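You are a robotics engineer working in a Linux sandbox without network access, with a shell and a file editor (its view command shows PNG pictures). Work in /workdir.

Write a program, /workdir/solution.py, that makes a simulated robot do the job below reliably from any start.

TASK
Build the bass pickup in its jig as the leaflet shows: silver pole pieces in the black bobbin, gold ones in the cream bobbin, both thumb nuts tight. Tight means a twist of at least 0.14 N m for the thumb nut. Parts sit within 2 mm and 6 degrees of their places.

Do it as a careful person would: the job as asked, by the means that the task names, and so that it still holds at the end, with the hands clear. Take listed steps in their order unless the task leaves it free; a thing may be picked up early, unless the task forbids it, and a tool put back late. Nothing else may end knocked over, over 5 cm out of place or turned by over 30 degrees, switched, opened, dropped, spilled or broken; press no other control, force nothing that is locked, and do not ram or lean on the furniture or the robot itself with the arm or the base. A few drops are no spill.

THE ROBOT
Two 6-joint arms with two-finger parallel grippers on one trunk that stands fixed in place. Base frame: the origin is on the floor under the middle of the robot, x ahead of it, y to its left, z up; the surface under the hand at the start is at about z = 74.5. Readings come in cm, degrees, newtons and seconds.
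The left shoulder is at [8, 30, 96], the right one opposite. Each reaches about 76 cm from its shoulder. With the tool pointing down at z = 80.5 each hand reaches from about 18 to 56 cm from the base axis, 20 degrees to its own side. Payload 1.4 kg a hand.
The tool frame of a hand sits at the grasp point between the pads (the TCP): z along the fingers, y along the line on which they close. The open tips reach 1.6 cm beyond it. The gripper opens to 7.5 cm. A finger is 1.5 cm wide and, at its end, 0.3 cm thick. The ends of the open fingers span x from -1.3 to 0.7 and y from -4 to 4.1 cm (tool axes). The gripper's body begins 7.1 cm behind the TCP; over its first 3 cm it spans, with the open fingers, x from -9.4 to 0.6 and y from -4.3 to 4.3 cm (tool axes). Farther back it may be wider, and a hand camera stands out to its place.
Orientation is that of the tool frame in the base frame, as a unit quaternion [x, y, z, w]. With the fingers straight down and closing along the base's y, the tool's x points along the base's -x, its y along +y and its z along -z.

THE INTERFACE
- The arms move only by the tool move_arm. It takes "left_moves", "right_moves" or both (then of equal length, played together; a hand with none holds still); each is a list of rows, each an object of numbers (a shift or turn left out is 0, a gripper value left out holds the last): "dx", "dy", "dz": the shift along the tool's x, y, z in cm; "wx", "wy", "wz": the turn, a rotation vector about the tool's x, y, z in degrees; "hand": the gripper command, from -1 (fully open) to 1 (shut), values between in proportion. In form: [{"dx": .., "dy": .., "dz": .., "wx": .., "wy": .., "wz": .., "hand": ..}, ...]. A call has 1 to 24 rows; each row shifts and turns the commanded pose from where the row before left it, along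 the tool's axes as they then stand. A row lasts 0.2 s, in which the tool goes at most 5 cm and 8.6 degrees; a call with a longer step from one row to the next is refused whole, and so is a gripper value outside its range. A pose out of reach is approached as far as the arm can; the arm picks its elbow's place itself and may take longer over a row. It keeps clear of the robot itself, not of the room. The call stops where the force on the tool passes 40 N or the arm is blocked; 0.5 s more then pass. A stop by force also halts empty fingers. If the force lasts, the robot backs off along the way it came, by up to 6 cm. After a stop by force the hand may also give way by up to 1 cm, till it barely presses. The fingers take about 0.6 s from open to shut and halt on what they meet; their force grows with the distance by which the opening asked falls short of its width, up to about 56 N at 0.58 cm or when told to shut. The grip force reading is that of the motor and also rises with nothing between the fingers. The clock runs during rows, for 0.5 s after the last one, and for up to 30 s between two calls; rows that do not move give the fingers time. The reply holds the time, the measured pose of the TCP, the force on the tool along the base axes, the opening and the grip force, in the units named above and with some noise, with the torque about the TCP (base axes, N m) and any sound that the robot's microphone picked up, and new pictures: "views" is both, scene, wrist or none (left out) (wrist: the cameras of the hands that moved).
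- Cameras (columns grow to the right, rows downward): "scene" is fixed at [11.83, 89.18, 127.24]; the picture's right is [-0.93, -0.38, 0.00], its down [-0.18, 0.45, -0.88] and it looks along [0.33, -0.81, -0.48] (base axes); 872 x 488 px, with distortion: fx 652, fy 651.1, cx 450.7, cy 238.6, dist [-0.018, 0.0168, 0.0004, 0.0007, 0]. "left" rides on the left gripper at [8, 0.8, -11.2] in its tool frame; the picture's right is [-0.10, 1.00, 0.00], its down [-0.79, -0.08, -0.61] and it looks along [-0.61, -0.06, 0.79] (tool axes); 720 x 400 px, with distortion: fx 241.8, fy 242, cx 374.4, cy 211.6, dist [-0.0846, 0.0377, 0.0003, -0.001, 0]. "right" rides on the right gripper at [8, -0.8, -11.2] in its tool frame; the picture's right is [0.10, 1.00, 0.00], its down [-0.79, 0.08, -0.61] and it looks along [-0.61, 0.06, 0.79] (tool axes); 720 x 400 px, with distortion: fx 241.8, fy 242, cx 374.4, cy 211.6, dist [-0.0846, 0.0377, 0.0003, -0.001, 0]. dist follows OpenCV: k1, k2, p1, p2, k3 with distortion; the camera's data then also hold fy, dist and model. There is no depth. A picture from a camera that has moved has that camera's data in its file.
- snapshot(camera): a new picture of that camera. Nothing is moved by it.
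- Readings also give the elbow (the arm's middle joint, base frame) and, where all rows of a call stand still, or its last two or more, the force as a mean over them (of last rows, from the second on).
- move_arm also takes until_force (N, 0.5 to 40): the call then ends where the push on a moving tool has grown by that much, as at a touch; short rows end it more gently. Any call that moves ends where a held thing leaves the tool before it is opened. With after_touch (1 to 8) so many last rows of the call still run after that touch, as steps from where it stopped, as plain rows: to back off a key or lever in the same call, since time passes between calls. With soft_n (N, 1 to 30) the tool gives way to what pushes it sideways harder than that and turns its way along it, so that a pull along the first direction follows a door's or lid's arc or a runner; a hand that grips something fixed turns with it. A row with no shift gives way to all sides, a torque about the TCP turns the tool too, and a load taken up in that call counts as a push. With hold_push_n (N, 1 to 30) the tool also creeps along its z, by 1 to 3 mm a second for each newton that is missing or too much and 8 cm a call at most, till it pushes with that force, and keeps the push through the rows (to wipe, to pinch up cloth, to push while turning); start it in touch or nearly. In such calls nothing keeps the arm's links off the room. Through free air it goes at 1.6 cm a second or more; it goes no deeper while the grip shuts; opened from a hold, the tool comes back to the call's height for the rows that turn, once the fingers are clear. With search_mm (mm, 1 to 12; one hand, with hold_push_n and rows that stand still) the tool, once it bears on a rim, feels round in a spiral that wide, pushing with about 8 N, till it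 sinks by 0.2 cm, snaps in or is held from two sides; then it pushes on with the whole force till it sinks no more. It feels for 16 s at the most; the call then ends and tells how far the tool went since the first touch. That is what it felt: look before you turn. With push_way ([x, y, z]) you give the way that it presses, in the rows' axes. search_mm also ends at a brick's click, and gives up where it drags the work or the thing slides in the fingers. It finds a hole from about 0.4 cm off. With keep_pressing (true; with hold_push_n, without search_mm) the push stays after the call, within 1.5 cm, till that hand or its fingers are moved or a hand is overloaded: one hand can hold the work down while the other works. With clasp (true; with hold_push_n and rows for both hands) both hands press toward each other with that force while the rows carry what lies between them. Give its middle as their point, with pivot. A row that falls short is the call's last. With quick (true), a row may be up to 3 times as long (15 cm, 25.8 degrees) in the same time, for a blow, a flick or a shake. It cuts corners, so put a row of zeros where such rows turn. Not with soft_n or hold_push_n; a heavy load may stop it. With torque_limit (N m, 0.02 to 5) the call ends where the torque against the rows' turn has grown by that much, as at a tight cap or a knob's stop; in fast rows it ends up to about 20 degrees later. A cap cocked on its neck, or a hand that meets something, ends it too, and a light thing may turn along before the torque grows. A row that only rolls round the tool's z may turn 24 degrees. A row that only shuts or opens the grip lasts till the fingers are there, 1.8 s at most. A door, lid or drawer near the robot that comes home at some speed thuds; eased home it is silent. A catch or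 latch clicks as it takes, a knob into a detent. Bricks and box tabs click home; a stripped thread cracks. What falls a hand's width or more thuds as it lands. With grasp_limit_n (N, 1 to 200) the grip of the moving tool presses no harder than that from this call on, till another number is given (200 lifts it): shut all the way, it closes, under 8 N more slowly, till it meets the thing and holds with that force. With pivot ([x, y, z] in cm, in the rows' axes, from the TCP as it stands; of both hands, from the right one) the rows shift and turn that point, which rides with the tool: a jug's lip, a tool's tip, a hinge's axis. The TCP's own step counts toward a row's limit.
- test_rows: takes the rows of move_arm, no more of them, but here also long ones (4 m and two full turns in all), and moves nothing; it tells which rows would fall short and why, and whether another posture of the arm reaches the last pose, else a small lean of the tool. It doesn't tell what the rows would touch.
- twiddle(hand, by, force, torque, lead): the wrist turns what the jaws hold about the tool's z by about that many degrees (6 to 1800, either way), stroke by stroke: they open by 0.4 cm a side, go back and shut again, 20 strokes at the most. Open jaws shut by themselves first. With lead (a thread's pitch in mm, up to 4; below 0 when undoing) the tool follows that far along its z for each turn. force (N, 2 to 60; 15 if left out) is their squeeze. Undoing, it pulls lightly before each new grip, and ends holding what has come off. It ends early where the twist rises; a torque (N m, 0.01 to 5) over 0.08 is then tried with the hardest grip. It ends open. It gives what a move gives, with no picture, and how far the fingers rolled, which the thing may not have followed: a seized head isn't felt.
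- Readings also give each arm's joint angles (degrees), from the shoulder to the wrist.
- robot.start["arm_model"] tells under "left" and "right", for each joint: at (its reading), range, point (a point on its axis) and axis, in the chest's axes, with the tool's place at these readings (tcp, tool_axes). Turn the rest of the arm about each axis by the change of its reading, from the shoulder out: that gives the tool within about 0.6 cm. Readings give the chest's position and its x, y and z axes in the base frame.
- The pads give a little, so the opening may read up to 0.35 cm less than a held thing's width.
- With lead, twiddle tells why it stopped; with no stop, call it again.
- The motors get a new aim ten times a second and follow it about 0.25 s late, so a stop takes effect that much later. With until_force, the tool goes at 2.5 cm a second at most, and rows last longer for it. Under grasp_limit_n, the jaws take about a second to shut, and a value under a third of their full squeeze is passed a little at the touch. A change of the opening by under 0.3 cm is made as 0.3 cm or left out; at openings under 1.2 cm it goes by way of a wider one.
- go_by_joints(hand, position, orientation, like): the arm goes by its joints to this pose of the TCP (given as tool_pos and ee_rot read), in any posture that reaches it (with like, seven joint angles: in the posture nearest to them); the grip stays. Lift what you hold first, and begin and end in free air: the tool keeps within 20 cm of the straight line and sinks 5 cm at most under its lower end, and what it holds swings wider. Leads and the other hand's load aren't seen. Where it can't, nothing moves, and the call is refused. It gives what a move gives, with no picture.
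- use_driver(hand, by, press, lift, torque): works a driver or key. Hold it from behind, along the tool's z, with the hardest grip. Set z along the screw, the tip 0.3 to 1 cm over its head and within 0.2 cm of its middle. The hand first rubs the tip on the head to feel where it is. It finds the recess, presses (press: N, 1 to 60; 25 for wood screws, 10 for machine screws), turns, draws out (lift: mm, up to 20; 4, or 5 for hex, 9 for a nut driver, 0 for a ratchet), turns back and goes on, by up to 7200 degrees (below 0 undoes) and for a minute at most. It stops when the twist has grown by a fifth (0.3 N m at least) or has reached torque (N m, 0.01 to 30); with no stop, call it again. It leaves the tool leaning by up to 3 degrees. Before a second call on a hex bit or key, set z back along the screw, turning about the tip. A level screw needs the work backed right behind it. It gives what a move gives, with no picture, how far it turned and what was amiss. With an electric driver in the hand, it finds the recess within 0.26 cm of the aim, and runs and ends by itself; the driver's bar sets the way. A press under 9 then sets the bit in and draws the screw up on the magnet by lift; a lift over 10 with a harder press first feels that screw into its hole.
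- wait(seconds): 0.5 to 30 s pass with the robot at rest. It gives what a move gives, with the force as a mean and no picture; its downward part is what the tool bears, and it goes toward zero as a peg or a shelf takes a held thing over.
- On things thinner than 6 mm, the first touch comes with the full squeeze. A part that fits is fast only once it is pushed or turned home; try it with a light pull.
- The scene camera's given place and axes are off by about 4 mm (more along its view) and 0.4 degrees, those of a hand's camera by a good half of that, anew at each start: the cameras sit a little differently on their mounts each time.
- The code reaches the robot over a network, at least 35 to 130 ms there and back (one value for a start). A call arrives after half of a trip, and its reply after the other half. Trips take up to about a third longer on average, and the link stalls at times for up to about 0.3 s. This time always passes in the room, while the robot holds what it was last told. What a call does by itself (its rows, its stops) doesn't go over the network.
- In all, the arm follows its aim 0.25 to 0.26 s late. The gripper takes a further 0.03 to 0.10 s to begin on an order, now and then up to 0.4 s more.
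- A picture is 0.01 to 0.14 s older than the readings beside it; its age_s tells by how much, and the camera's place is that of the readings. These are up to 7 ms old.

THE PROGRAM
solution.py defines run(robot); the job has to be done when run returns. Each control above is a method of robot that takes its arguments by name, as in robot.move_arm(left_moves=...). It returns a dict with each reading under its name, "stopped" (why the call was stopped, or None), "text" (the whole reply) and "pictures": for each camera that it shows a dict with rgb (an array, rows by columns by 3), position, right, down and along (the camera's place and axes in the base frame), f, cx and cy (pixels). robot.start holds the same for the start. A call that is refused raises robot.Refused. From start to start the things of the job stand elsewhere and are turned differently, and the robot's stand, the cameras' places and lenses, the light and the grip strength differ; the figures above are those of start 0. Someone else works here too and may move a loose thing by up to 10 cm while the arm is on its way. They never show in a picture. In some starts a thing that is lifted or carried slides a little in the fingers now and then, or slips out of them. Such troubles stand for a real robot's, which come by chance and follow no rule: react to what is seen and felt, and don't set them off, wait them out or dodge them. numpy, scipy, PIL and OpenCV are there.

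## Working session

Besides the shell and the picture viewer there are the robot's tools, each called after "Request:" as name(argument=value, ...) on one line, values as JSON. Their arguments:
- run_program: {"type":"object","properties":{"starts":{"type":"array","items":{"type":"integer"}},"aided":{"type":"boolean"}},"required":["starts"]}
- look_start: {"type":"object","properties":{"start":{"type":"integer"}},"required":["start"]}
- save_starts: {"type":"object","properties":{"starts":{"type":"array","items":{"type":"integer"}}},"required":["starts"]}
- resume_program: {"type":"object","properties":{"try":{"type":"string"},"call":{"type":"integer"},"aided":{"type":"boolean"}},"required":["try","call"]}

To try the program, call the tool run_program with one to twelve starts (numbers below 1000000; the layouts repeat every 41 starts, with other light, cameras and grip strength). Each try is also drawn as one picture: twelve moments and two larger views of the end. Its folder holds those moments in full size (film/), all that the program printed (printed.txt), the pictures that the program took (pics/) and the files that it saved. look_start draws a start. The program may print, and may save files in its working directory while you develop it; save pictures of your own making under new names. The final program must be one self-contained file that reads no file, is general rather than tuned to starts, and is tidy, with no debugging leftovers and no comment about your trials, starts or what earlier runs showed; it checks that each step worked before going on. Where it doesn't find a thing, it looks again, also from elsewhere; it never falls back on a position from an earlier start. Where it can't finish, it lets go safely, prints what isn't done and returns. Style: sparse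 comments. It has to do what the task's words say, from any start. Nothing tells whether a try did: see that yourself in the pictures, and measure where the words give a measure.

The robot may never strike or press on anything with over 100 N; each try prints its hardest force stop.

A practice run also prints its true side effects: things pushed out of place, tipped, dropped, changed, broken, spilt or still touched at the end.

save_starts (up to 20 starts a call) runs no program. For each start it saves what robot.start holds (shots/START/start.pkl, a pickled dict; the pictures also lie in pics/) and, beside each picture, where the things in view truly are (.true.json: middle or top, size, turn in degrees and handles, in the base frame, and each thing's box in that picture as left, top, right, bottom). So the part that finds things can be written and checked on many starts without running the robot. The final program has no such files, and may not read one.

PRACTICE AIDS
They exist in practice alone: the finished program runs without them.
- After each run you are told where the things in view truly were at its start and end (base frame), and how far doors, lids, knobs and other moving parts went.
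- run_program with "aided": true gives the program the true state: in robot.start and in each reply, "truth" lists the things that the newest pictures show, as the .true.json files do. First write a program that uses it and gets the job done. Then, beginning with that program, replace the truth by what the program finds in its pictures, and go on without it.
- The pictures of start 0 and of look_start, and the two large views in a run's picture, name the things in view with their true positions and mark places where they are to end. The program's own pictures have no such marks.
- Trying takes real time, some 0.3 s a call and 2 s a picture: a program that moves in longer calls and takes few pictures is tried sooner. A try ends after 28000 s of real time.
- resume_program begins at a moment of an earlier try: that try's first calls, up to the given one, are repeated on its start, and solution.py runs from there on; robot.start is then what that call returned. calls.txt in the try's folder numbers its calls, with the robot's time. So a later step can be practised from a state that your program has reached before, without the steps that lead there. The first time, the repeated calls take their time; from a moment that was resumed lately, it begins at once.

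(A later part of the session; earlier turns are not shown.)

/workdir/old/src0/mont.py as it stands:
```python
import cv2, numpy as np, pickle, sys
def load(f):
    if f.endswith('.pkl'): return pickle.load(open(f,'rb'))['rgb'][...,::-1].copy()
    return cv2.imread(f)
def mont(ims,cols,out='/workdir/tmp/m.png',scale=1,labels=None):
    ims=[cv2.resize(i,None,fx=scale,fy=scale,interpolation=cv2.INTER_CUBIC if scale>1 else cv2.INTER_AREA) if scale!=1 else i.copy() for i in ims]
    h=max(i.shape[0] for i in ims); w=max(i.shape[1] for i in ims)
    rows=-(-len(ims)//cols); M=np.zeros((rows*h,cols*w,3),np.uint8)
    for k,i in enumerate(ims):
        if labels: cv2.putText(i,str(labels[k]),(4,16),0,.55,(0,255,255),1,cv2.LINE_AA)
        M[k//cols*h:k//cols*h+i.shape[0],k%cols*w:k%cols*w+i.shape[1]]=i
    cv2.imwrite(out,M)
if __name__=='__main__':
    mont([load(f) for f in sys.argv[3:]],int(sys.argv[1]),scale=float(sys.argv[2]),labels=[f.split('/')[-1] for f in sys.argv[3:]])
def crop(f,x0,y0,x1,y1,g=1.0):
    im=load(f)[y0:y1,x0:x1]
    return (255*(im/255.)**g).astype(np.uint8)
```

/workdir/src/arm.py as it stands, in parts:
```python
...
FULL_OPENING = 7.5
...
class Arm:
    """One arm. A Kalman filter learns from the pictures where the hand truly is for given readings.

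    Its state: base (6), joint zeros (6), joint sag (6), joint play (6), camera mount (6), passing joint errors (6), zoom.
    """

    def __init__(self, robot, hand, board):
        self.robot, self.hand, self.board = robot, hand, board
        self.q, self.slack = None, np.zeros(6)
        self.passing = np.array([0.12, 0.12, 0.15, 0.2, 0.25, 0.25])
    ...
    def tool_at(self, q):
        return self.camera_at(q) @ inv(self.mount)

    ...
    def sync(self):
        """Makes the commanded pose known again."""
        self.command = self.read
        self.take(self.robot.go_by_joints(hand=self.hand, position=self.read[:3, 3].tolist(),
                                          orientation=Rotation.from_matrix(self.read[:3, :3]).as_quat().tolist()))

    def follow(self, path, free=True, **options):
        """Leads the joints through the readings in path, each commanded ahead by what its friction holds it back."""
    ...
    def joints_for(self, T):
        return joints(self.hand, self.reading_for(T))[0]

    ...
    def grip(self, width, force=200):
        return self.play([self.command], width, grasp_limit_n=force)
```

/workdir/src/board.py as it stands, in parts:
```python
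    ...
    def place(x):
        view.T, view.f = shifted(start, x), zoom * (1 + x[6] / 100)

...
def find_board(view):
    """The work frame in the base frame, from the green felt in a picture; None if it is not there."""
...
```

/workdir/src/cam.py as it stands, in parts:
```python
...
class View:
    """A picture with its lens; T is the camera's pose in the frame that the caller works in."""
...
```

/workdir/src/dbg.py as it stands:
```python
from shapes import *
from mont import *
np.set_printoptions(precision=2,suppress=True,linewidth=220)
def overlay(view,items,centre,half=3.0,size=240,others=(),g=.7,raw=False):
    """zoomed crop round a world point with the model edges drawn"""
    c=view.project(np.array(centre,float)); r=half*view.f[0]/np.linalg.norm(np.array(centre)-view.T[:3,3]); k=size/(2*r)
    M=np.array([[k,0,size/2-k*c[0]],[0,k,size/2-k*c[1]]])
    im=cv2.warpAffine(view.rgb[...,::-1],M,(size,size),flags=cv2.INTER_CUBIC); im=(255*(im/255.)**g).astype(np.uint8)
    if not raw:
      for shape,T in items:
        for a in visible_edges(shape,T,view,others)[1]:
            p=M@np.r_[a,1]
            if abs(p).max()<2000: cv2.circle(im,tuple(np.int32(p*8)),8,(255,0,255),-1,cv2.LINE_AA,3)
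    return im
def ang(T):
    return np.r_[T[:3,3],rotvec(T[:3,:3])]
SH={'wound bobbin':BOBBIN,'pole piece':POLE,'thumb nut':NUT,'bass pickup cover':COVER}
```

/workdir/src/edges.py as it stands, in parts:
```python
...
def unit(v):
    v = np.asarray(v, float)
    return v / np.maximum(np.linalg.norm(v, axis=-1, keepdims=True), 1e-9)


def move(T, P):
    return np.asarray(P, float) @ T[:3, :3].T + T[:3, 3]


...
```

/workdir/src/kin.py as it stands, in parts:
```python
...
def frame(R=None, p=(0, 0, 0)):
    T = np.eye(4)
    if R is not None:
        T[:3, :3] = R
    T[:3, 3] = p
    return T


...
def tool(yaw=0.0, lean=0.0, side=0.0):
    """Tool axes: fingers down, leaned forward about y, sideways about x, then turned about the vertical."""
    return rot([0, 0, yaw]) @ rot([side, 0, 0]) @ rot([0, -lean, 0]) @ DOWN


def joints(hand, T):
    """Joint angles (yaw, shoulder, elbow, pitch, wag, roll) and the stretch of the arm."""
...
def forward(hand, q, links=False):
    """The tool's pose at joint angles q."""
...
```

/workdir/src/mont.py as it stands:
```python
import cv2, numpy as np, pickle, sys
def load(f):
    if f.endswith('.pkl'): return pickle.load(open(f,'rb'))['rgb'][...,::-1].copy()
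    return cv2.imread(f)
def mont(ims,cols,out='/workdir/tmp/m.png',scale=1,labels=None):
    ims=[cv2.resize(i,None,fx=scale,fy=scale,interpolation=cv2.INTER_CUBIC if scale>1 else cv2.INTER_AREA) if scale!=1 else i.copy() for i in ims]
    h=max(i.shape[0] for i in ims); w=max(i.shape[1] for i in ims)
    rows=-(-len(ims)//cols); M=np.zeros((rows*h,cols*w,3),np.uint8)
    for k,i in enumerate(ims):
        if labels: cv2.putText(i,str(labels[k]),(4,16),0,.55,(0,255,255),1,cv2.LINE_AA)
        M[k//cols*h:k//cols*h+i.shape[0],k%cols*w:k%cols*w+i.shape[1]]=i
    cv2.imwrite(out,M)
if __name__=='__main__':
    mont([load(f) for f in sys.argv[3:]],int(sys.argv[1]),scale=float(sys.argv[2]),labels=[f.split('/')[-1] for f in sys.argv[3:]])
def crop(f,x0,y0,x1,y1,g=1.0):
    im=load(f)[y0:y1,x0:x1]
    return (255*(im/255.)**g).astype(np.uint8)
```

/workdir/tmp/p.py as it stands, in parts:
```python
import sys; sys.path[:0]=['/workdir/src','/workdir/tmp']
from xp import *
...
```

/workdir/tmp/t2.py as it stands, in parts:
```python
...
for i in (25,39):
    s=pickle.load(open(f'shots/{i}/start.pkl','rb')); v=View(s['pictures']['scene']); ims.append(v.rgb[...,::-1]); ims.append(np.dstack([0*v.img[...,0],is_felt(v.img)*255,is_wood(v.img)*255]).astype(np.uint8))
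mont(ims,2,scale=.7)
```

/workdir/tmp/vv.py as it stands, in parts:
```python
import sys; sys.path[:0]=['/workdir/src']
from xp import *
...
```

```bash
cd /workdir; cat > src/room.py <<'E'
from shapes import *


def lattice(*axes):
    return np.stack(np.meshgrid(*axes, indexing="ij"), -1).reshape(-1, len(axes))


def raised(T, dz):
    return frame(None, (0, 0, dz)) @ T


# Sections of a finger: z, back edge, thickness.
FINGER_SECTIONS = [(1.6, -0.6, 0.3), (1.2, -0.9, 0.34), (0.8, -1.25, 0.4), (0.4, -1.6, 0.46), (0.0, -1.9, 0.52), (-0.6, -2.4, 0.62),
                   (-1.3, -3.05, 0.75), (-2.3, -3.9, 1.1), (-3.3, -5.0, 1.5), (-4.2, -6.2, 1.85), (-5.5, -9.4, 2.4)]
FINGER_POINTS = np.array([(x, y, z) for z, back, thick in FINGER_SECTIONS for x in np.linspace(0.65, back, 4)
                          for y in (0.0, 0.3 + (thick - 0.3) * (1 - 0.6 * (0.65 - x) / (0.65 - back)))])
BODY_POINTS = np.concatenate([lattice(np.linspace(-9.4, 0.7, 6), np.linspace(-4.3, 4.3, 6), [-7.0, -10.0]),
                              lattice([-14.0, -9.0, -4.4, -1.4], [-3.0, 0.0, 3.0], [-14.0, -17.0, -20.0]),
                              lattice([7.4, 9.0, 10.7], [-2.1, -0.7, 0.7, 2.1], [-10.3, -13.2]), lattice([2.0, 3.5, 5.0, 6.5], [0.0], [-11.0])])


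def finger_points(*widths):
    return np.concatenate([(FINGER_POINTS + [0, w / 2, 0]) * [1, s, 1] for w in widths for s in (1, -1)])


def support(x, y):
    """The height of the table, the board and its fittings."""
    z = np.full(np.shape(x), TABLE)
    for lo, hi in [BOARD] + RACKS + [JIG, JIG_RIM]:
        z = np.where((x > lo[0]) & (x < hi[0]) & (y > lo[1]) & (y < hi[1]), hi[2], z)
    return z


class Room:
    """Height maps of all that the hands must keep clear of, grown sideways by each of MARGINS."""

    CELL, CORNER, MARGINS = 0.125, np.array([-60.0, -75.0]), (0.14, 0.4, 1.0)

    def __init__(self, board):
        x, y = np.meshgrid(*(np.arange(c, -c, self.CELL) for c in self.CORNER), indexing="ij")
        bx, by = move(board, np.stack([x, y, 0 * x], -1)).transpose(2, 0, 1)[:2]
        leaflet = np.clip(2.0 * (x - 17.6) + TABLE, TABLE, 27.0) * (np.abs(y) < 33)
        shirt = np.clip(1.3 * (12.0 - np.hypot(x - 1.0, y - 52.0)) + TABLE, TABLE, 8.8)
        beam = np.where((bx < 14.6) & (np.abs(by) < 44.5), 11.2, TABLE)
        posts = np.where((np.hypot(bx - 6, np.abs(by) - 30) < 6.5) | (np.hypot(bx + 4, by) < 6), 50.0, TABLE)
        piano = np.where(y < -60, 30.0, TABLE)
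        self.fixed = np.float32(np.max([support(x, y), np.where(leaflet > 0, leaflet, TABLE), shirt, beam, posts, piano], 0))
        self.update([])

    def update(self, things):
        z = self.fixed.copy()
        for shape, T in things:
            for solid in shape.solids:
                P = move(T, solid.points)
                cells = np.int32(np.round((P[:, 1::-1] - self.CORNER[::-1]) / self.CELL))
                lo = np.maximum(cells.min(0), 0)
                patch = z[lo[1]:cells[:, 1].max() + 1, lo[0]:cells[:, 0].max() + 1]
                if patch.size:
                    mask = cv2.fillConvexPoly(np.zeros(patch.shape, np.uint8), cv2.convexHull(cells - lo), 1) > 0
                    patch[mask] = np.maximum(patch[mask], P[:, 2].max())
        sizes = [2 * round(m / self.CELL) + 1 for m in self.MARGINS]
        self.maps = [cv2.dilate(z, cv2.getStructuringElement(cv2.MORPH_ELLIPSE, (n, n))) for n in sizes]

    def gaps(self, T, P, levels):
        """For poses T, the least height of the points P over the maps of these levels."""
        W = P @ np.swapaxes(T[..., :3, :3], -1, -2) + T[..., None, :3, 3]
        cell = np.clip(np.rint((W[..., :2] - self.CORNER) / self.CELL).astype(int), 0, np.array(self.fixed.shape) - 1)
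        return [(W[..., 2] - self.maps[k][cell[..., 0], cell[..., 1]]).min(-1) for k in levels]

    def clearance(self, T, width, load=None):
        return self.gaps(T, np.concatenate([finger_points(width), BODY_POINTS] + ([] if load is None else [load])), [2])[0]


JOINT_LOW, JOINT_HIGH = np.array([-100, -80, 0, -86, -80, -115]), np.array([100, 114, 168, 86, 80, 115])
LONGEST = 50.9


def strain(hand, T):
    """How awkward the arm's posture is at these poses in the base frame; inf where it cannot get."""
    q, stretch = joints(hand, T)
    spare = np.minimum(q - JOINT_LOW, JOINT_HIGH - q)[..., [0, 1, 3, 4, 5]].min(-1)
    cost = np.maximum(stretch - 46.5, 0) ** 2 / 6 + np.maximum(1 - spare / 12, 0) ** 2 * 2 + np.maximum(q[..., 2] - 140, 0) / 15
    return np.where((stretch < LONGEST) & (spare > 0) & (q[..., 2] < JOINT_HIGH[2]), cost, np.inf)
E
cat > src/rig.py <<'E'
from room import *

HANDS = tuple(SIDE)


class Trouble(Exception):
    """A step did not go as planned."""


def tools(yaws, leans, sides=(0.0,)):
    return np.array([frame(tool(*angles)) for angles in lattice(yaws, leans, sides)])


class Rig:
    """The robot at its table: both arms and the way from place to place."""

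    def __init__(self, robot):
        self.robot = robot
        self.board = find_board(View(robot.start["pictures"]["scene"]))
        self.room = Room(self.board)
        self.arms = {hand: Arm(robot, hand, self.board) for hand in HANDS}
        for hand, arm in self.arms.items():
            arm.look(robot.start["pictures"][hand])
            arm.sync()
        self.busy = set(HANDS)

    def use(self, hand):
        """Gives this arm, with the other one out of the way."""
        for other in self.busy - {hand}:
            self.park(self.arms[other])
        self.busy = {hand}
        return self.arms[hand]

    def park(self, arm):
        s = SIDE[arm.hand]
        self.travel(arm, inv(self.board) @ frame(tool(25 * s, 0), (30, 42 * s, 99)))

    def travel(self, arm, goal, load=None):
        """Up, across by the joints at a height that is clear, and down."""
        start = arm.pose
        for height in np.arange(min(start[2, 3], goal[2, 3]), 32, 1.5):
            stops = [arm.joints_for(raised(T, max(height - T[2, 3], 0))) for T in (start, goal)]
            across = np.array([arm.tool_at(q) for q in self.between(arm, *stops, 3.0)])
            if self.room.clearance(across, arm.width, load).min() > 1.5:
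                break
        path = [arm.q]
        for T in self.steps(start, max(height - start[2, 3], 0)):
            path.append(arm.joints_for(T))
        path += self.between(arm, path[-1], stops[1], 7.0)
        path += [arm.joints_for(T) for T in self.steps(goal, max(height - goal[2, 3], 0))[-2::-1] + [goal]]
        stopped = arm.follow(path[1:])
        if stopped:
            raise Trouble(stopped)

    @staticmethod
    def steps(T, rise):
        n = math.ceil(rise / 2.0)
        return [raised(T, rise * (k + 1) / n) for k in range(n)]

    @staticmethod
    def between(arm, a, b, step):
        span = np.linalg.norm(forward(arm.hand, a)[:3, 3] - forward(arm.hand, b)[:3, 3])
        n = max(1, math.ceil(max(np.abs(b - a).max(), 2 * span) / step))
        return [a + (b - a) * (k + 1) / n for k in range(n)]

    def viewpoints(self, hand, target, distance, turn=0.0):
        """Poses from which the hand's camera has the target in free sight, the best first."""
        arm, back = self.arms[hand], inv(self.board)
        toward = np.asarray(target, float)[:2] - move(back, (6.0, 30.0 * SIDE[hand], 0))[:2]
        angles = lattice(np.arange(-60, 61, 15), np.arange(-20, 66, 5), [distance, 1.25 * distance, 1.6 * distance])
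        T = np.array([frame(tool(math.degrees(math.atan2(toward[1], toward[0])) + yaw, lean)) for yaw, lean, _ in angles])
        sight = arm.mount[:3, 3] + angles[:, 2:] * (arm.mount[:3, :3] @ unit([0, -0.42, 1]))
        T[:, :3, 3] = target - np.einsum("nij,nj->ni", T[:, :3, :3], sight)
        cost = strain(hand, self.board @ T) + np.abs(angles[:, 0] - turn) / 30 + np.abs(angles[:, 1]) / 25 + 5 * (angles[:, 2] / distance - 1)
        cost[self.room.clearance(T, FULL_OPENING) < 2.5] = np.inf
        order = [k for k in np.argsort(cost) if np.isfinite(cost[k])]
        return T[order], cost[order]

    def survey(self, distance=24.0):
        """Pictures of the whole table from both hands."""
        views = []
        for hand in HANDS:
            arm, s = self.use(hand), SIDE[hand]
            arm.grip(FULL_OPENING)
            for k, y in enumerate((-9 * s, 10 * s, 29 * s)):
                for x in (-19.0, -6.0, 7.0)[::1 if k % 2 else -1]:
                    poses = self.viewpoints(hand, (x, y, 0), distance)[0]
                    if len(poses):
                        self.travel(arm, poses[0])
                        views.append(arm.look())
        return views
E
cat > src/xp.py <<'E'
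import sys,pickle,time
from dbg import *
from rig import *
class Wrap:
    """practice wrapper: counts calls, keeps the newest truth"""
    def __init__(s,robot):
        s.robot=robot; s.start=robot.start; s.calls=0; s.truth=robot.start.get('truth') or []; s.Refused=robot.Refused; s.all={}
        s.out=sys.stdout; sys.stdout=open('log.txt','w',buffering=1)
        for name in ('move_arm','snapshot','go_by_joints','twiddle','wait','test_rows'):
            def wrap(f):
                def g(**kw):
                    r=f(**kw); s.calls+=1; s.last=r
                    if r.get('truth'): s.truth=r['truth']
                    return r
                return g
            setattr(s,name,wrap(getattr(robot,name)))
def dumpv(views,f):
    imgs=[v.img for v in views]
    for v in views: v.img=None
    pickle.dump(views,open(f,'wb'))
    for v,i in zip(views,imgs): v.img=i
def loadv(f):
    V=pickle.load(open(f,'rb'))
    for v in (V if isinstance(V,list) else [V]): v.img=cv2.GaussianBlur(v.rgb.astype(np.float32),(0,0),.6)
    return V
E
cat > solution.py <<'E'
import sys
sys.path.insert(0,'/workdir/src')
from xp import *
def run(robot):
    x=Wrap(robot); old=Arm.look
    def look(s,picture=None):
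        v=old(s,picture); v.truth=x.truth; v.hand=s.hand; v.q=s.q; v.slack=s.slack; print(s.hand,v.agree,v.change[:6]*[1,1,1,10,10,10],s.q); return v
    Arm.look=look
    g=Rig(x); V=g.survey(); V[0].board=g.board; dumpv(V,'survey.pkl')
    sys.stdout=x.out
E
cat > tmp/a.py <<'E'
import sys; sys.path[:0]=['/workdir/src','/workdir/tmp']
from xp import *
for i in (0,25,35):
    s=pickle.load(open(f'shots/{i}/start.pkl','rb')); g=Rig.__new__(Rig); t=time.time()
    class R: start=s
    g.board=find_board(View(s['pictures']['scene'])); g.room=Room(g.board); g.arms={h:Arm(R,h,g.board) for h in HANDS}; print(time.time()-t)
    for h in HANDS:
        out=[]
        for y in (-9,10,29):
            for x in (-19,-6,7):
                T,c=g.viewpoints(h,(x,y*SIDE[h],0),24); out.append((round(c[0],1),round(T[0][2,3])) if len(c) else None)
        print(i,h,str(out).replace('np.float64',''))
E
python tmp/a.py
```

```text
1.05975341796875
0 left [((0.0), 12), ((0.4), 12), ((1.2), 12), ((0.0), 12), ((0.0), 12), ((0.8), 12), ((0.0), 12), ((0.0), 12), ((0.8), 12)]
0 right [((1.0), 12), ((1.4), 11), ((2.0), 9), ((0.0), 12), ((0.6), 12), ((1.2), 11), ((0.0), 12), ((0.0), 12), ((0.8), 12)]
1.3915550708770752
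25 left [((1.0), 12), ((1.6), 10), ((2.4), 7), ((0.4), 12), ((1.0), 12), ((1.8), 10), ((0.0), 12), ((0.8), 12), ((1.6), 10)]
25 right [((1.0), 12), ((1.6), 10), ((2.4), 7), ((0.3), 12), ((1.0), 12), ((1.8), 10), ((0.0), 12), ((0.8), 12), ((1.6), 10)]
0.8880422115325928
35 left [((1.2), 11), ((1.8), 10), ((3.6), 9), ((0.8), 12), ((1.6), 10), ((2.8), 7), ((1.0), 12), ((1.7), 10), ((3.4), 7)]
35 right [((0.0), 12), ((0.2), 12), ((0.8), 12), ((0.0), 12), ((0.0), 12), ((0.0), 12), ((2.1), 17), ((0.0), 12), ((0.0), 12)]
```

```bash
cd /workdir; ls; wc -l src/*.py; cat solution.py; cat src/xp.py
```

```text
exp
old
pics
runs
shots
solution.py
src
start0
tmp
  196 src/arm.py
   89 src/board.py
   48 src/cam.py
   22 src/clear.py
   17 src/dbg.py
   47 src/dev.py
  105 src/edges.py
   70 src/kin.py
   17 src/mont.py
   12 src/rect.py
   91 src/rig.py
   83 src/room.py
  169 src/shapes.py
   25 src/xp.py
  991 total
import sys
sys.path.insert(0,'/workdir/src')
from xp import *
def run(robot):
    x=Wrap(robot); old=Arm.look
    def look(s,picture=None):
        v=old(s,picture); v.truth=x.truth; v.hand=s.hand; v.q=s.q; v.slack=s.slack; print(s.hand,v.agree,v.change[:6]*[1,1,1,10,10,10],s.q); return v
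    Arm.look=look
    g=Rig(x); V=g.survey(); V[0].board=g.board; dumpv(V,'survey.pkl')
    sys.stdout=x.out
import sys,pickle,time
from dbg import *
from rig import *
class Wrap:
    """practice wrapper: counts calls, keeps the newest truth"""
    def __init__(s,robot):
        s.robot=robot; s.start=robot.start; s.calls=0; s.truth=robot.start.get('truth') or []; s.Refused=robot.Refused; s.all={}
        s.out=sys.stdout; sys.stdout=open('log.txt','w',buffering=1)
        for name in ('move_arm','snapshot','go_by_joints','twiddle','wait','test_rows'):
            def wrap(f):
                def g(**kw):
                    r=f(**kw); s.calls+=1; s.last=r
                    if r.get('truth'): s.truth=r['truth']
                    return r
                return g
            setattr(s,name,wrap(getattr(robot,name)))
def dumpv(views,f):
    imgs=[v.img for v in views]
    for v in views: v.img=None
    pickle.dump(views,open(f,'wb'))
    for v,i in zip(views,imgs): v.img=i
def loadv(f):
    V=pickle.load(open(f,'rb'))
    for v in (V if isinstance(V,list) else [V]): v.img=cv2.GaussianBlur(v.rgb.astype(np.float32),(0,0),.6)
    return V
```

```bash
cd /workdir; cat src/kin.py src/cam.py src/edges.py src/board.py
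```

```text
import math

import cv2
import numpy as np
from scipy.spatial.transform import Rotation

SIDE = {"left": 1.0, "right": -1.0}
UPPER, FORE, FORE_BEND = 26.4, math.hypot(24.5, 6.0), math.degrees(math.atan2(6.0, 24.5))
DOWN = np.diag([-1.0, 1.0, -1.0])


def rot(v):
    return cv2.Rodrigues(np.radians(np.asarray(v, float)))[0]


def rotvec(R):
    return np.degrees(Rotation.from_matrix(R).as_rotvec())


def frame(R=None, p=(0, 0, 0)):
    T = np.eye(4)
    if R is not None:
        T[:3, :3] = R
    T[:3, 3] = p
    return T


def inv(T):
    return frame(T[:3, :3].T, -T[:3, :3].T @ T[:3, 3])


def tool(yaw=0.0, lean=0.0, side=0.0):
    """Tool axes: fingers down, leaned forward about y, sideways about x, then turned about the vertical."""
    return rot([0, 0, yaw]) @ rot([side, 0, 0]) @ rot([0, -lean, 0]) @ DOWN


def joints(hand, T):
    """Joint angles (yaw, shoulder, elbow, pitch, wag, roll) and the stretch of the arm."""
    R, p = T[..., :3, :3], T[..., :3, 3]
    z = R[..., 2]
    w = p - 4.4 * R[..., 0] - 16.63 * z - [6.0, 30.0 * SIDE[hand], 96.0]
    a = np.arctan2(w[..., 1], w[..., 0])
    out = np.stack([np.cos(a), np.sin(a), 0 * a], -1)
    lat = np.stack([-np.sin(a), np.cos(a), 0 * a], -1)
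    pitch = np.arctan2((z * out).sum(-1), -z[..., 2])
    wag = np.arcsin(np.clip((z * lat).sum(-1), -1, 1))
    r = np.hypot(w[..., 0], w[..., 1]) - 2.0 - 7.4 * np.sin(pitch)
    h = w[..., 2] + 7.4 * np.cos(pitch)
    d = np.hypot(r, h)
    dc = np.clip(d, 2.0, UPPER + FORE - 1e-6)
    bend = np.degrees(np.arccos((dc ** 2 - UPPER ** 2 - FORE ** 2) / (2 * UPPER * FORE)))
    shoulder = np.degrees(np.arctan2(r, h) - np.arccos((dc ** 2 + UPPER ** 2 - FORE ** 2) / (2 * UPPER * dc)))
    elbow = bend + FORE_BEND
    wrist = 180.0 - shoulder - elbow - np.degrees(pitch)
    fwd = out * np.cos(pitch)[..., None] + np.sin(pitch)[..., None] * [0, 0, 1.0]
    roll = np.arctan2(-(R[..., 1] * fwd).sum(-1), -(R[..., 0] * fwd).sum(-1))
    return np.stack([np.degrees(a), shoulder, elbow, wrist, np.degrees(wag), np.degrees(roll)], -1), d


def forward(hand, q, links=False):
    """The tool's pose at joint angles q."""
    a, shoulder, elbow, wrist, wag, roll = q
    T = frame(rot([0, 0, a]), (6.0, 30.0 * SIDE[hand], 96.0))
    chain = [T]
    for p, w in (((2, 0, 0), (0, shoulder, 0)), ((0, 0, 26.4), (0, elbow - 90, 0)), ((24.5, 0, 6), (0, wrist - 90, 0)),
                 ((0, 0, -7.4), (wag, 0, 0)), ((0, 0, 0), (0, 0, roll))):
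        T = T @ frame(rot(w), p)
        chain.append(T)
    T = T @ frame(DOWN, (-4.4, 0, -16.63))
    return (T, chain) if links else T
import cv2
from kin import *


class View:
    """A picture with its lens; T is the camera's pose in the frame that the caller works in."""

    def __init__(self, pic):
        self.rgb = pic["rgb"]
        self.img = cv2.GaussianBlur(self.rgb.astype(np.float32), (0, 0), 0.6)
        self.h, self.w = self.rgb.shape[:2]
        self.f = np.array([pic["f"], pic.get("fy", pic["f"])])
        self.c = np.array([pic["cx"], pic["cy"]])
        self.dist = np.array(pic.get("dist", np.zeros(5)), float)
        R = np.array([pic["right"], pic["down"], pic["along"]], float).T
        self.given = frame(Rotation.from_matrix(R).as_matrix(), pic["position"])
        self.T = self.given.copy()

    def pixels(self, Q):
        z = np.maximum(Q[..., 2], 0.3)
        x, y = np.clip(Q[..., 0] / z, -2.2, 2.2), np.clip(Q[..., 1] / z, -2.2, 2.2)
        k1, k2, p1, p2, k3 = self.dist
        r2 = x * x + y * y
        g = 1 + r2 * (k1 + r2 * (k2 + r2 * k3))
        u = x * g + 2 * p1 * x * y + p2 * (r2 + 2 * x * x)
        v = y * g + p1 * (r2 + 2 * y * y) + 2 * p2 * x * y
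        return np.where((Q[..., 2] > 0.3)[..., None], np.stack([u, v], -1) * self.f + self.c, -1e4)

    def project(self, P, T=None):
        T = self.T if T is None else T
        return self.pixels((np.asarray(P, float) - T[:3, 3]) @ T[:3, :3])

    def rays(self, uv):
        K = np.array([[self.f[0], 0, self.c[0]], [0, self.f[1], self.c[1]], [0, 0, 1]])
        stop = (cv2.TERM_CRITERIA_COUNT, 30, 0)
        n = cv2.undistortPointsIter(np.asarray(uv, float).reshape(-1, 1, 2), K, self.dist, None, None, stop)[:, 0]
        d = np.c_[n, np.ones(len(n))] @ self.T[:3, :3].T
        return d / np.linalg.norm(d, axis=1, keepdims=True)

    def on_plane(self, uv, z):
        d = self.rays(uv)
        return self.T[:3, 3] + d * ((z - self.T[2, 3]) / d[:, 2])[:, None]

    def sample(self, img, uv):
        uv = np.asarray(uv, np.float32)
        m = uv.reshape(-1, uv.shape[-2], 2) if uv.ndim > 2 else uv[None]
        out = cv2.remap(img, m[..., 0], m[..., 1], cv2.INTER_LINEAR, borderMode=cv2.BORDER_REPLICATE)
        return out.reshape(uv.shape[:-1] + img.shape[2:])
from cam import *


def unit(v):
    v = np.asarray(v, float)
    return v / np.maximum(np.linalg.norm(v, axis=-1, keepdims=True), 1e-9)


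def move(T, P):
    return np.asarray(P, float) @ T[:3, :3].T + T[:3, 3]


def segment(a, b, out, step=0.4, margin=0.15):
    """Edge samples as rows of (point, tangent, outward direction)."""
    a, b = np.asarray(a, float), np.asarray(b, float)
    length = np.linalg.norm(b - a)
    n = max(2, int(length / step))
    m = min(margin / length, 0.3)
    P = a + np.linspace(m, 1 - m, n)[:, None] * (b - a)
    return np.stack([P, np.tile((b - a) / length, (n, 1)), np.tile(out, (n, 1))], 1)


def rectangle(x0, x1, y0, y1, z, sign=1.0, step=0.4):
    return np.concatenate([segment((x0, y0, z), (x0, y1, z), (-sign, 0, 0), step), segment((x1, y0, z), (x1, y1, z), (sign, 0, 0), step),
                           segment((x0, y0, z), (x1, y0, z), (0, -sign, 0), step), segment((x0, y1, z), (x1, y1, z), (0, sign, 0), step)])


def circle(centre, r, n=20, sign=1.0):
    a = np.linspace(0, 2 * np.pi, n, endpoint=False)
    d = np.stack([np.cos(a), np.sin(a), 0 * a], 1)
    return np.stack([centre + r * d, d[:, [1, 0, 2]] * [-1, 1, 0], sign * d], 1)


def box_outline(eye, lo, hi, r=0.0, step=0.4):
    """The silhouette of a box whose edges are rounded by r."""
    ends = np.array([np.add(lo, r), np.subtract(hi, r)])
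    out = []
    for k in range(3):
        i, j = (k + 1) % 3, (k + 2) % 3
        for si in (0, 1):
            for sj in (0, 1):
                if ((eye[i] - ends[si, i]) * (2 * si - 1) > 0) == ((eye[j] - ends[sj, j]) * (2 * sj - 1) > 0):
                    continue
                a, b, o = ends[0].copy(), ends[1].copy(), np.zeros(3)
                a[i] = b[i] = ends[si, i]
                a[j] = b[j] = ends[sj, j]
                o[i], o[j] = 2 * si - 1, 2 * sj - 1
                n = unit(np.cross(b - a, a - eye))
                n *= np.sign(n @ o)
                out.append(segment(a + r * n, b + r * n, n, step))
    return np.concatenate(out)


def hits_box(eye, P, lo, hi, upto=1.0):
    d = P - eye
    d = np.where(np.abs(d) < 1e-9, 1e-9, d)
    a, b = (np.asarray(lo) - eye) / d, (np.asarray(hi) - eye) / d
    near, far = np.minimum(a, b).max(-1), np.maximum(a, b).min(-1)
    return (near < far) & (far > 0) & (near < upto)


def greenness(c):
    return (c[..., 1] - c[..., 0]) / (c[..., 1] + c[..., 0] + 12.0)


def is_felt(c):
    return (greenness(c) > 0.07) & (c[..., 1] > 0.88 * c[..., 2])


def is_wood(c):
    return (greenness(c) < 0.02) & (c[..., 0] > 1.2 * c[..., 2]) & (c[..., 0] > 45)


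def felt_border(inner, outer):
    return is_felt(outer) & is_wood(inner)


def in_picture(view, E):
    uv = view.project(E[:, 0])
    t = view.project(E[:, 0] + 0.05 * E[:, 1]) - uv
    n = unit(t[:, ::-1] * [1, -1])
    n *= np.sign(((view.project(E[:, 0] + 0.05 * E[:, 2]) - uv) * n).sum(1))[:, None]
    ok = (uv > 4).all(1) & (uv < [view.w - 5, view.h - 5]).all(1) & (np.linalg.norm(t, axis=1) > 0.03)
    return uv, n, ok


def seek(view, uv, n, reach, gate=None, least=8.0):
    """Offsets along n to the strongest nearby edges, and their contrast."""
    s = np.arange(-reach - 2.5, reach + 2.51, 0.5)
    at = uv[:, None] + s[None, :, None] * n[:, None]
    side = 0.8 * n[:, None, ::-1] * [1, -1]
    prof = (view.sample(view.img, at) + view.sample(view.img, at + side) + view.sample(view.img, at - side)) / 3
    g = np.linalg.norm(prof[:, 6:-2] - prof[:, 2:-6], axis=2)
    mid = g[:, 1:-1]
    score = mid * (mid >= g[:, :-2]) * (mid > g[:, 2:]) * (mid > least)
    if gate is not None:
        score = score * gate(prof[:, :-10], prof[:, 10:])
    k = np.argmax(np.sqrt(score) / (1 + (s[5:-5] / (0.7 * reach)) ** 2), 1)
    i = np.arange(len(k))
    a, b, c = g[i, k], g[i, k + 1], g[i, k + 2]
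    return s[5:-5][k] + 0.25 * np.clip((a - c) / np.minimum(a - 2 * b + c, -1e-6), -1, 1), score[i, k]


def hole_border(inner, outer):
    return is_wood(outer) & (inner[..., 0] < 0.7 * outer[..., 0])
from edges import *

# The work frame lies on the felt in the middle of the board, with x toward the leaflet.
FELT_HEIGHT, TABLE, PLATE = 75.4, -0.9, 2.3
BOARD = ((-13.5, -31.0, TABLE), (13.5, 31.0, 0.0))
RACKS = [((-7.5, 11.5, 0.0), (-4.5, 28.5, 0.8)), ((-7.5, -28.5, 0.0), (-4.5, -11.5, 0.8))]
JIG, JIG_RIM = ((-4.41, -8.52, 0.0), (4.41, 8.52, 2.05)), ((-4.02, -8.03, 1.6), (4.02, 8.03, PLATE))
FLAT_EDGES = np.concatenate([rectangle(-13.09, 13.09, -30.58, 30.58, 0.0, -1, 0.6), rectangle(-13.02, -11.19, -7.5, 7.5, 0.0)])
RACK_HOLES = np.concatenate([circle((-6.0, s * (14 + 4.2 * k), 0.8), 0.516, 10) for s in (1, -1) for k in range(4)])


def board_edges(view, reach):
    """Points of the board's model, and the places and normals of their edges in the picture."""
    eye = view.T[:3, 3]
    E = np.concatenate([FLAT_EDGES, box_outline(eye, *RACKS[0]), box_outline(eye, *RACKS[1]), box_outline(eye, *JIG, 0.28, 0.25),
                        box_outline(eye, *JIG_RIM, 0.0, 0.25)])
    beyond = E[:, 0] + 0.15 * E[:, 2]
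    E = E[~np.any([hits_box(eye, beyond, lo, hi, 5) for lo, hi in RACKS + [JIG, JIG_RIM]], 0)]
    found = []
    for edges, gate in [(E, felt_border)] + [(RACK_HOLES, hole_border)] * (reach < 5):
        uv, n, ok = in_picture(view, edges)
        if ok.any():
            off, contrast = seek(view, uv[ok], n[ok], reach, gate)
            found.append(np.c_[edges[ok, 0], uv[ok] + off[:, None] * n[ok], n[ok]][contrast > 0])
    found = np.concatenate(found) if found else np.zeros((0, 7))
    return found[:, :3], found[:, 3:5], found[:, 5:]


def shifted(T, x):
    return frame(rot(x[:3]) @ T[:3, :3], T[:3, 3] + x[3:6])


def fit_camera(view, spread, reach, measure=board_edges):
    """Moves the view onto the measured edges. Gives the change (turn, shift, zoom), its covariance and the edges that agree."""
    start, zoom, prior = view.T, view.f, np.linalg.inv(spread)
    x, H, agree = np.zeros(7), prior, 0

    def place(x):
        view.T, view.f = shifted(start, x), zoom * (1 + x[6] / 100)

    reaches = [r for r in (45, 32, 22, 15, 10, 7, 4.5) if r < 1.4 * reach] + [3, 2]
    for r in reaches:
        P, q, n = measure(view, r)
        if len(P) < 8:
            continue

        def misses(x):
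            place(x)
            return ((view.project(P) - q) * n).sum(1)

        for scale in (0.5, 0.3, 0.2, 0.2):
            e = misses(x)
            J = np.stack([misses(x + d) - e for d in 0.01 * np.eye(7)], 1) / 0.01
            w = 1 / (1 + (e / (scale * r)) ** 2) / max(1.0, r / 2)
            H = J.T @ (J * w[:, None]) + prior
            x = x - np.linalg.solve(H, J.T @ (w * e) + prior @ x)
        agree = int((np.abs(misses(x)) < 0.6).sum())
    return x, np.linalg.inv(H), agree


def find_board(view):
    """The work frame in the base frame, from the green felt in a picture; None if it is not there."""
    gx, gy = np.meshgrid(np.arange(-5.0, 115.0, 0.5), np.arange(-95.0, 95.0, 0.5))
    uv = view.project(np.stack([gx, gy, 0 * gx + FELT_HEIGHT], -1), view.given)
    c = view.sample(view.img, uv)
    seen = (uv > 0).all(-1) & (uv < [view.w, view.h]).all(-1)
    felt, wood = np.float32(is_felt(c) & seen), np.float32(is_wood(c) & seen)
    kx, ky = np.meshgrid(np.arange(-37.0, 37.1, 0.5), np.arange(-37.0, 37.1, 0.5))
    best = (0.0,)

    def share(mask, region):
        return cv2.filter2D(mask, -1, np.float32(region / region.sum()), borderType=cv2.BORDER_CONSTANT)

    for yaw in range(-90, 90, 3):
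        a = math.radians(yaw)
        d = np.maximum(np.abs(kx * math.cos(a) + ky * math.sin(a)) - 13.1, np.abs(ky * math.cos(a) - kx * math.sin(a)) - 30.6)
        score = share(felt, d < 0) * share(wood, (d > 0) & (d < 3)) ** 2 * (np.hypot(gx, gy) < 85)
        k = np.argmax(score)
        best = max(best, (score.flat[k], yaw, gx.flat[k], gy.flat[k]))
    if best[0] < 0.08:
        return None
    fits, zoom = [], view.f
    for yaw in (best[1], best[1] + 180):
        view.T, view.f = inv(frame(rot([0, 0, yaw]), (*best[2:], FELT_HEIGHT))) @ view.given, zoom
        agree = fit_camera(view, np.diag([1, 1, 3, 3, 3, 1, 0.3]) ** 2, 30)[2]
        fits.append((agree, view.T, view.f))
    agree, view.T, view.f = max(fits, key=lambda fit: fit[0])
    B = view.given @ inv(view.T)
    return frame(rot([0, 0, rotvec(B[:3, :3])[2]]), (*B[:2, 3], FELT_HEIGHT)) if agree > 120 else None
```

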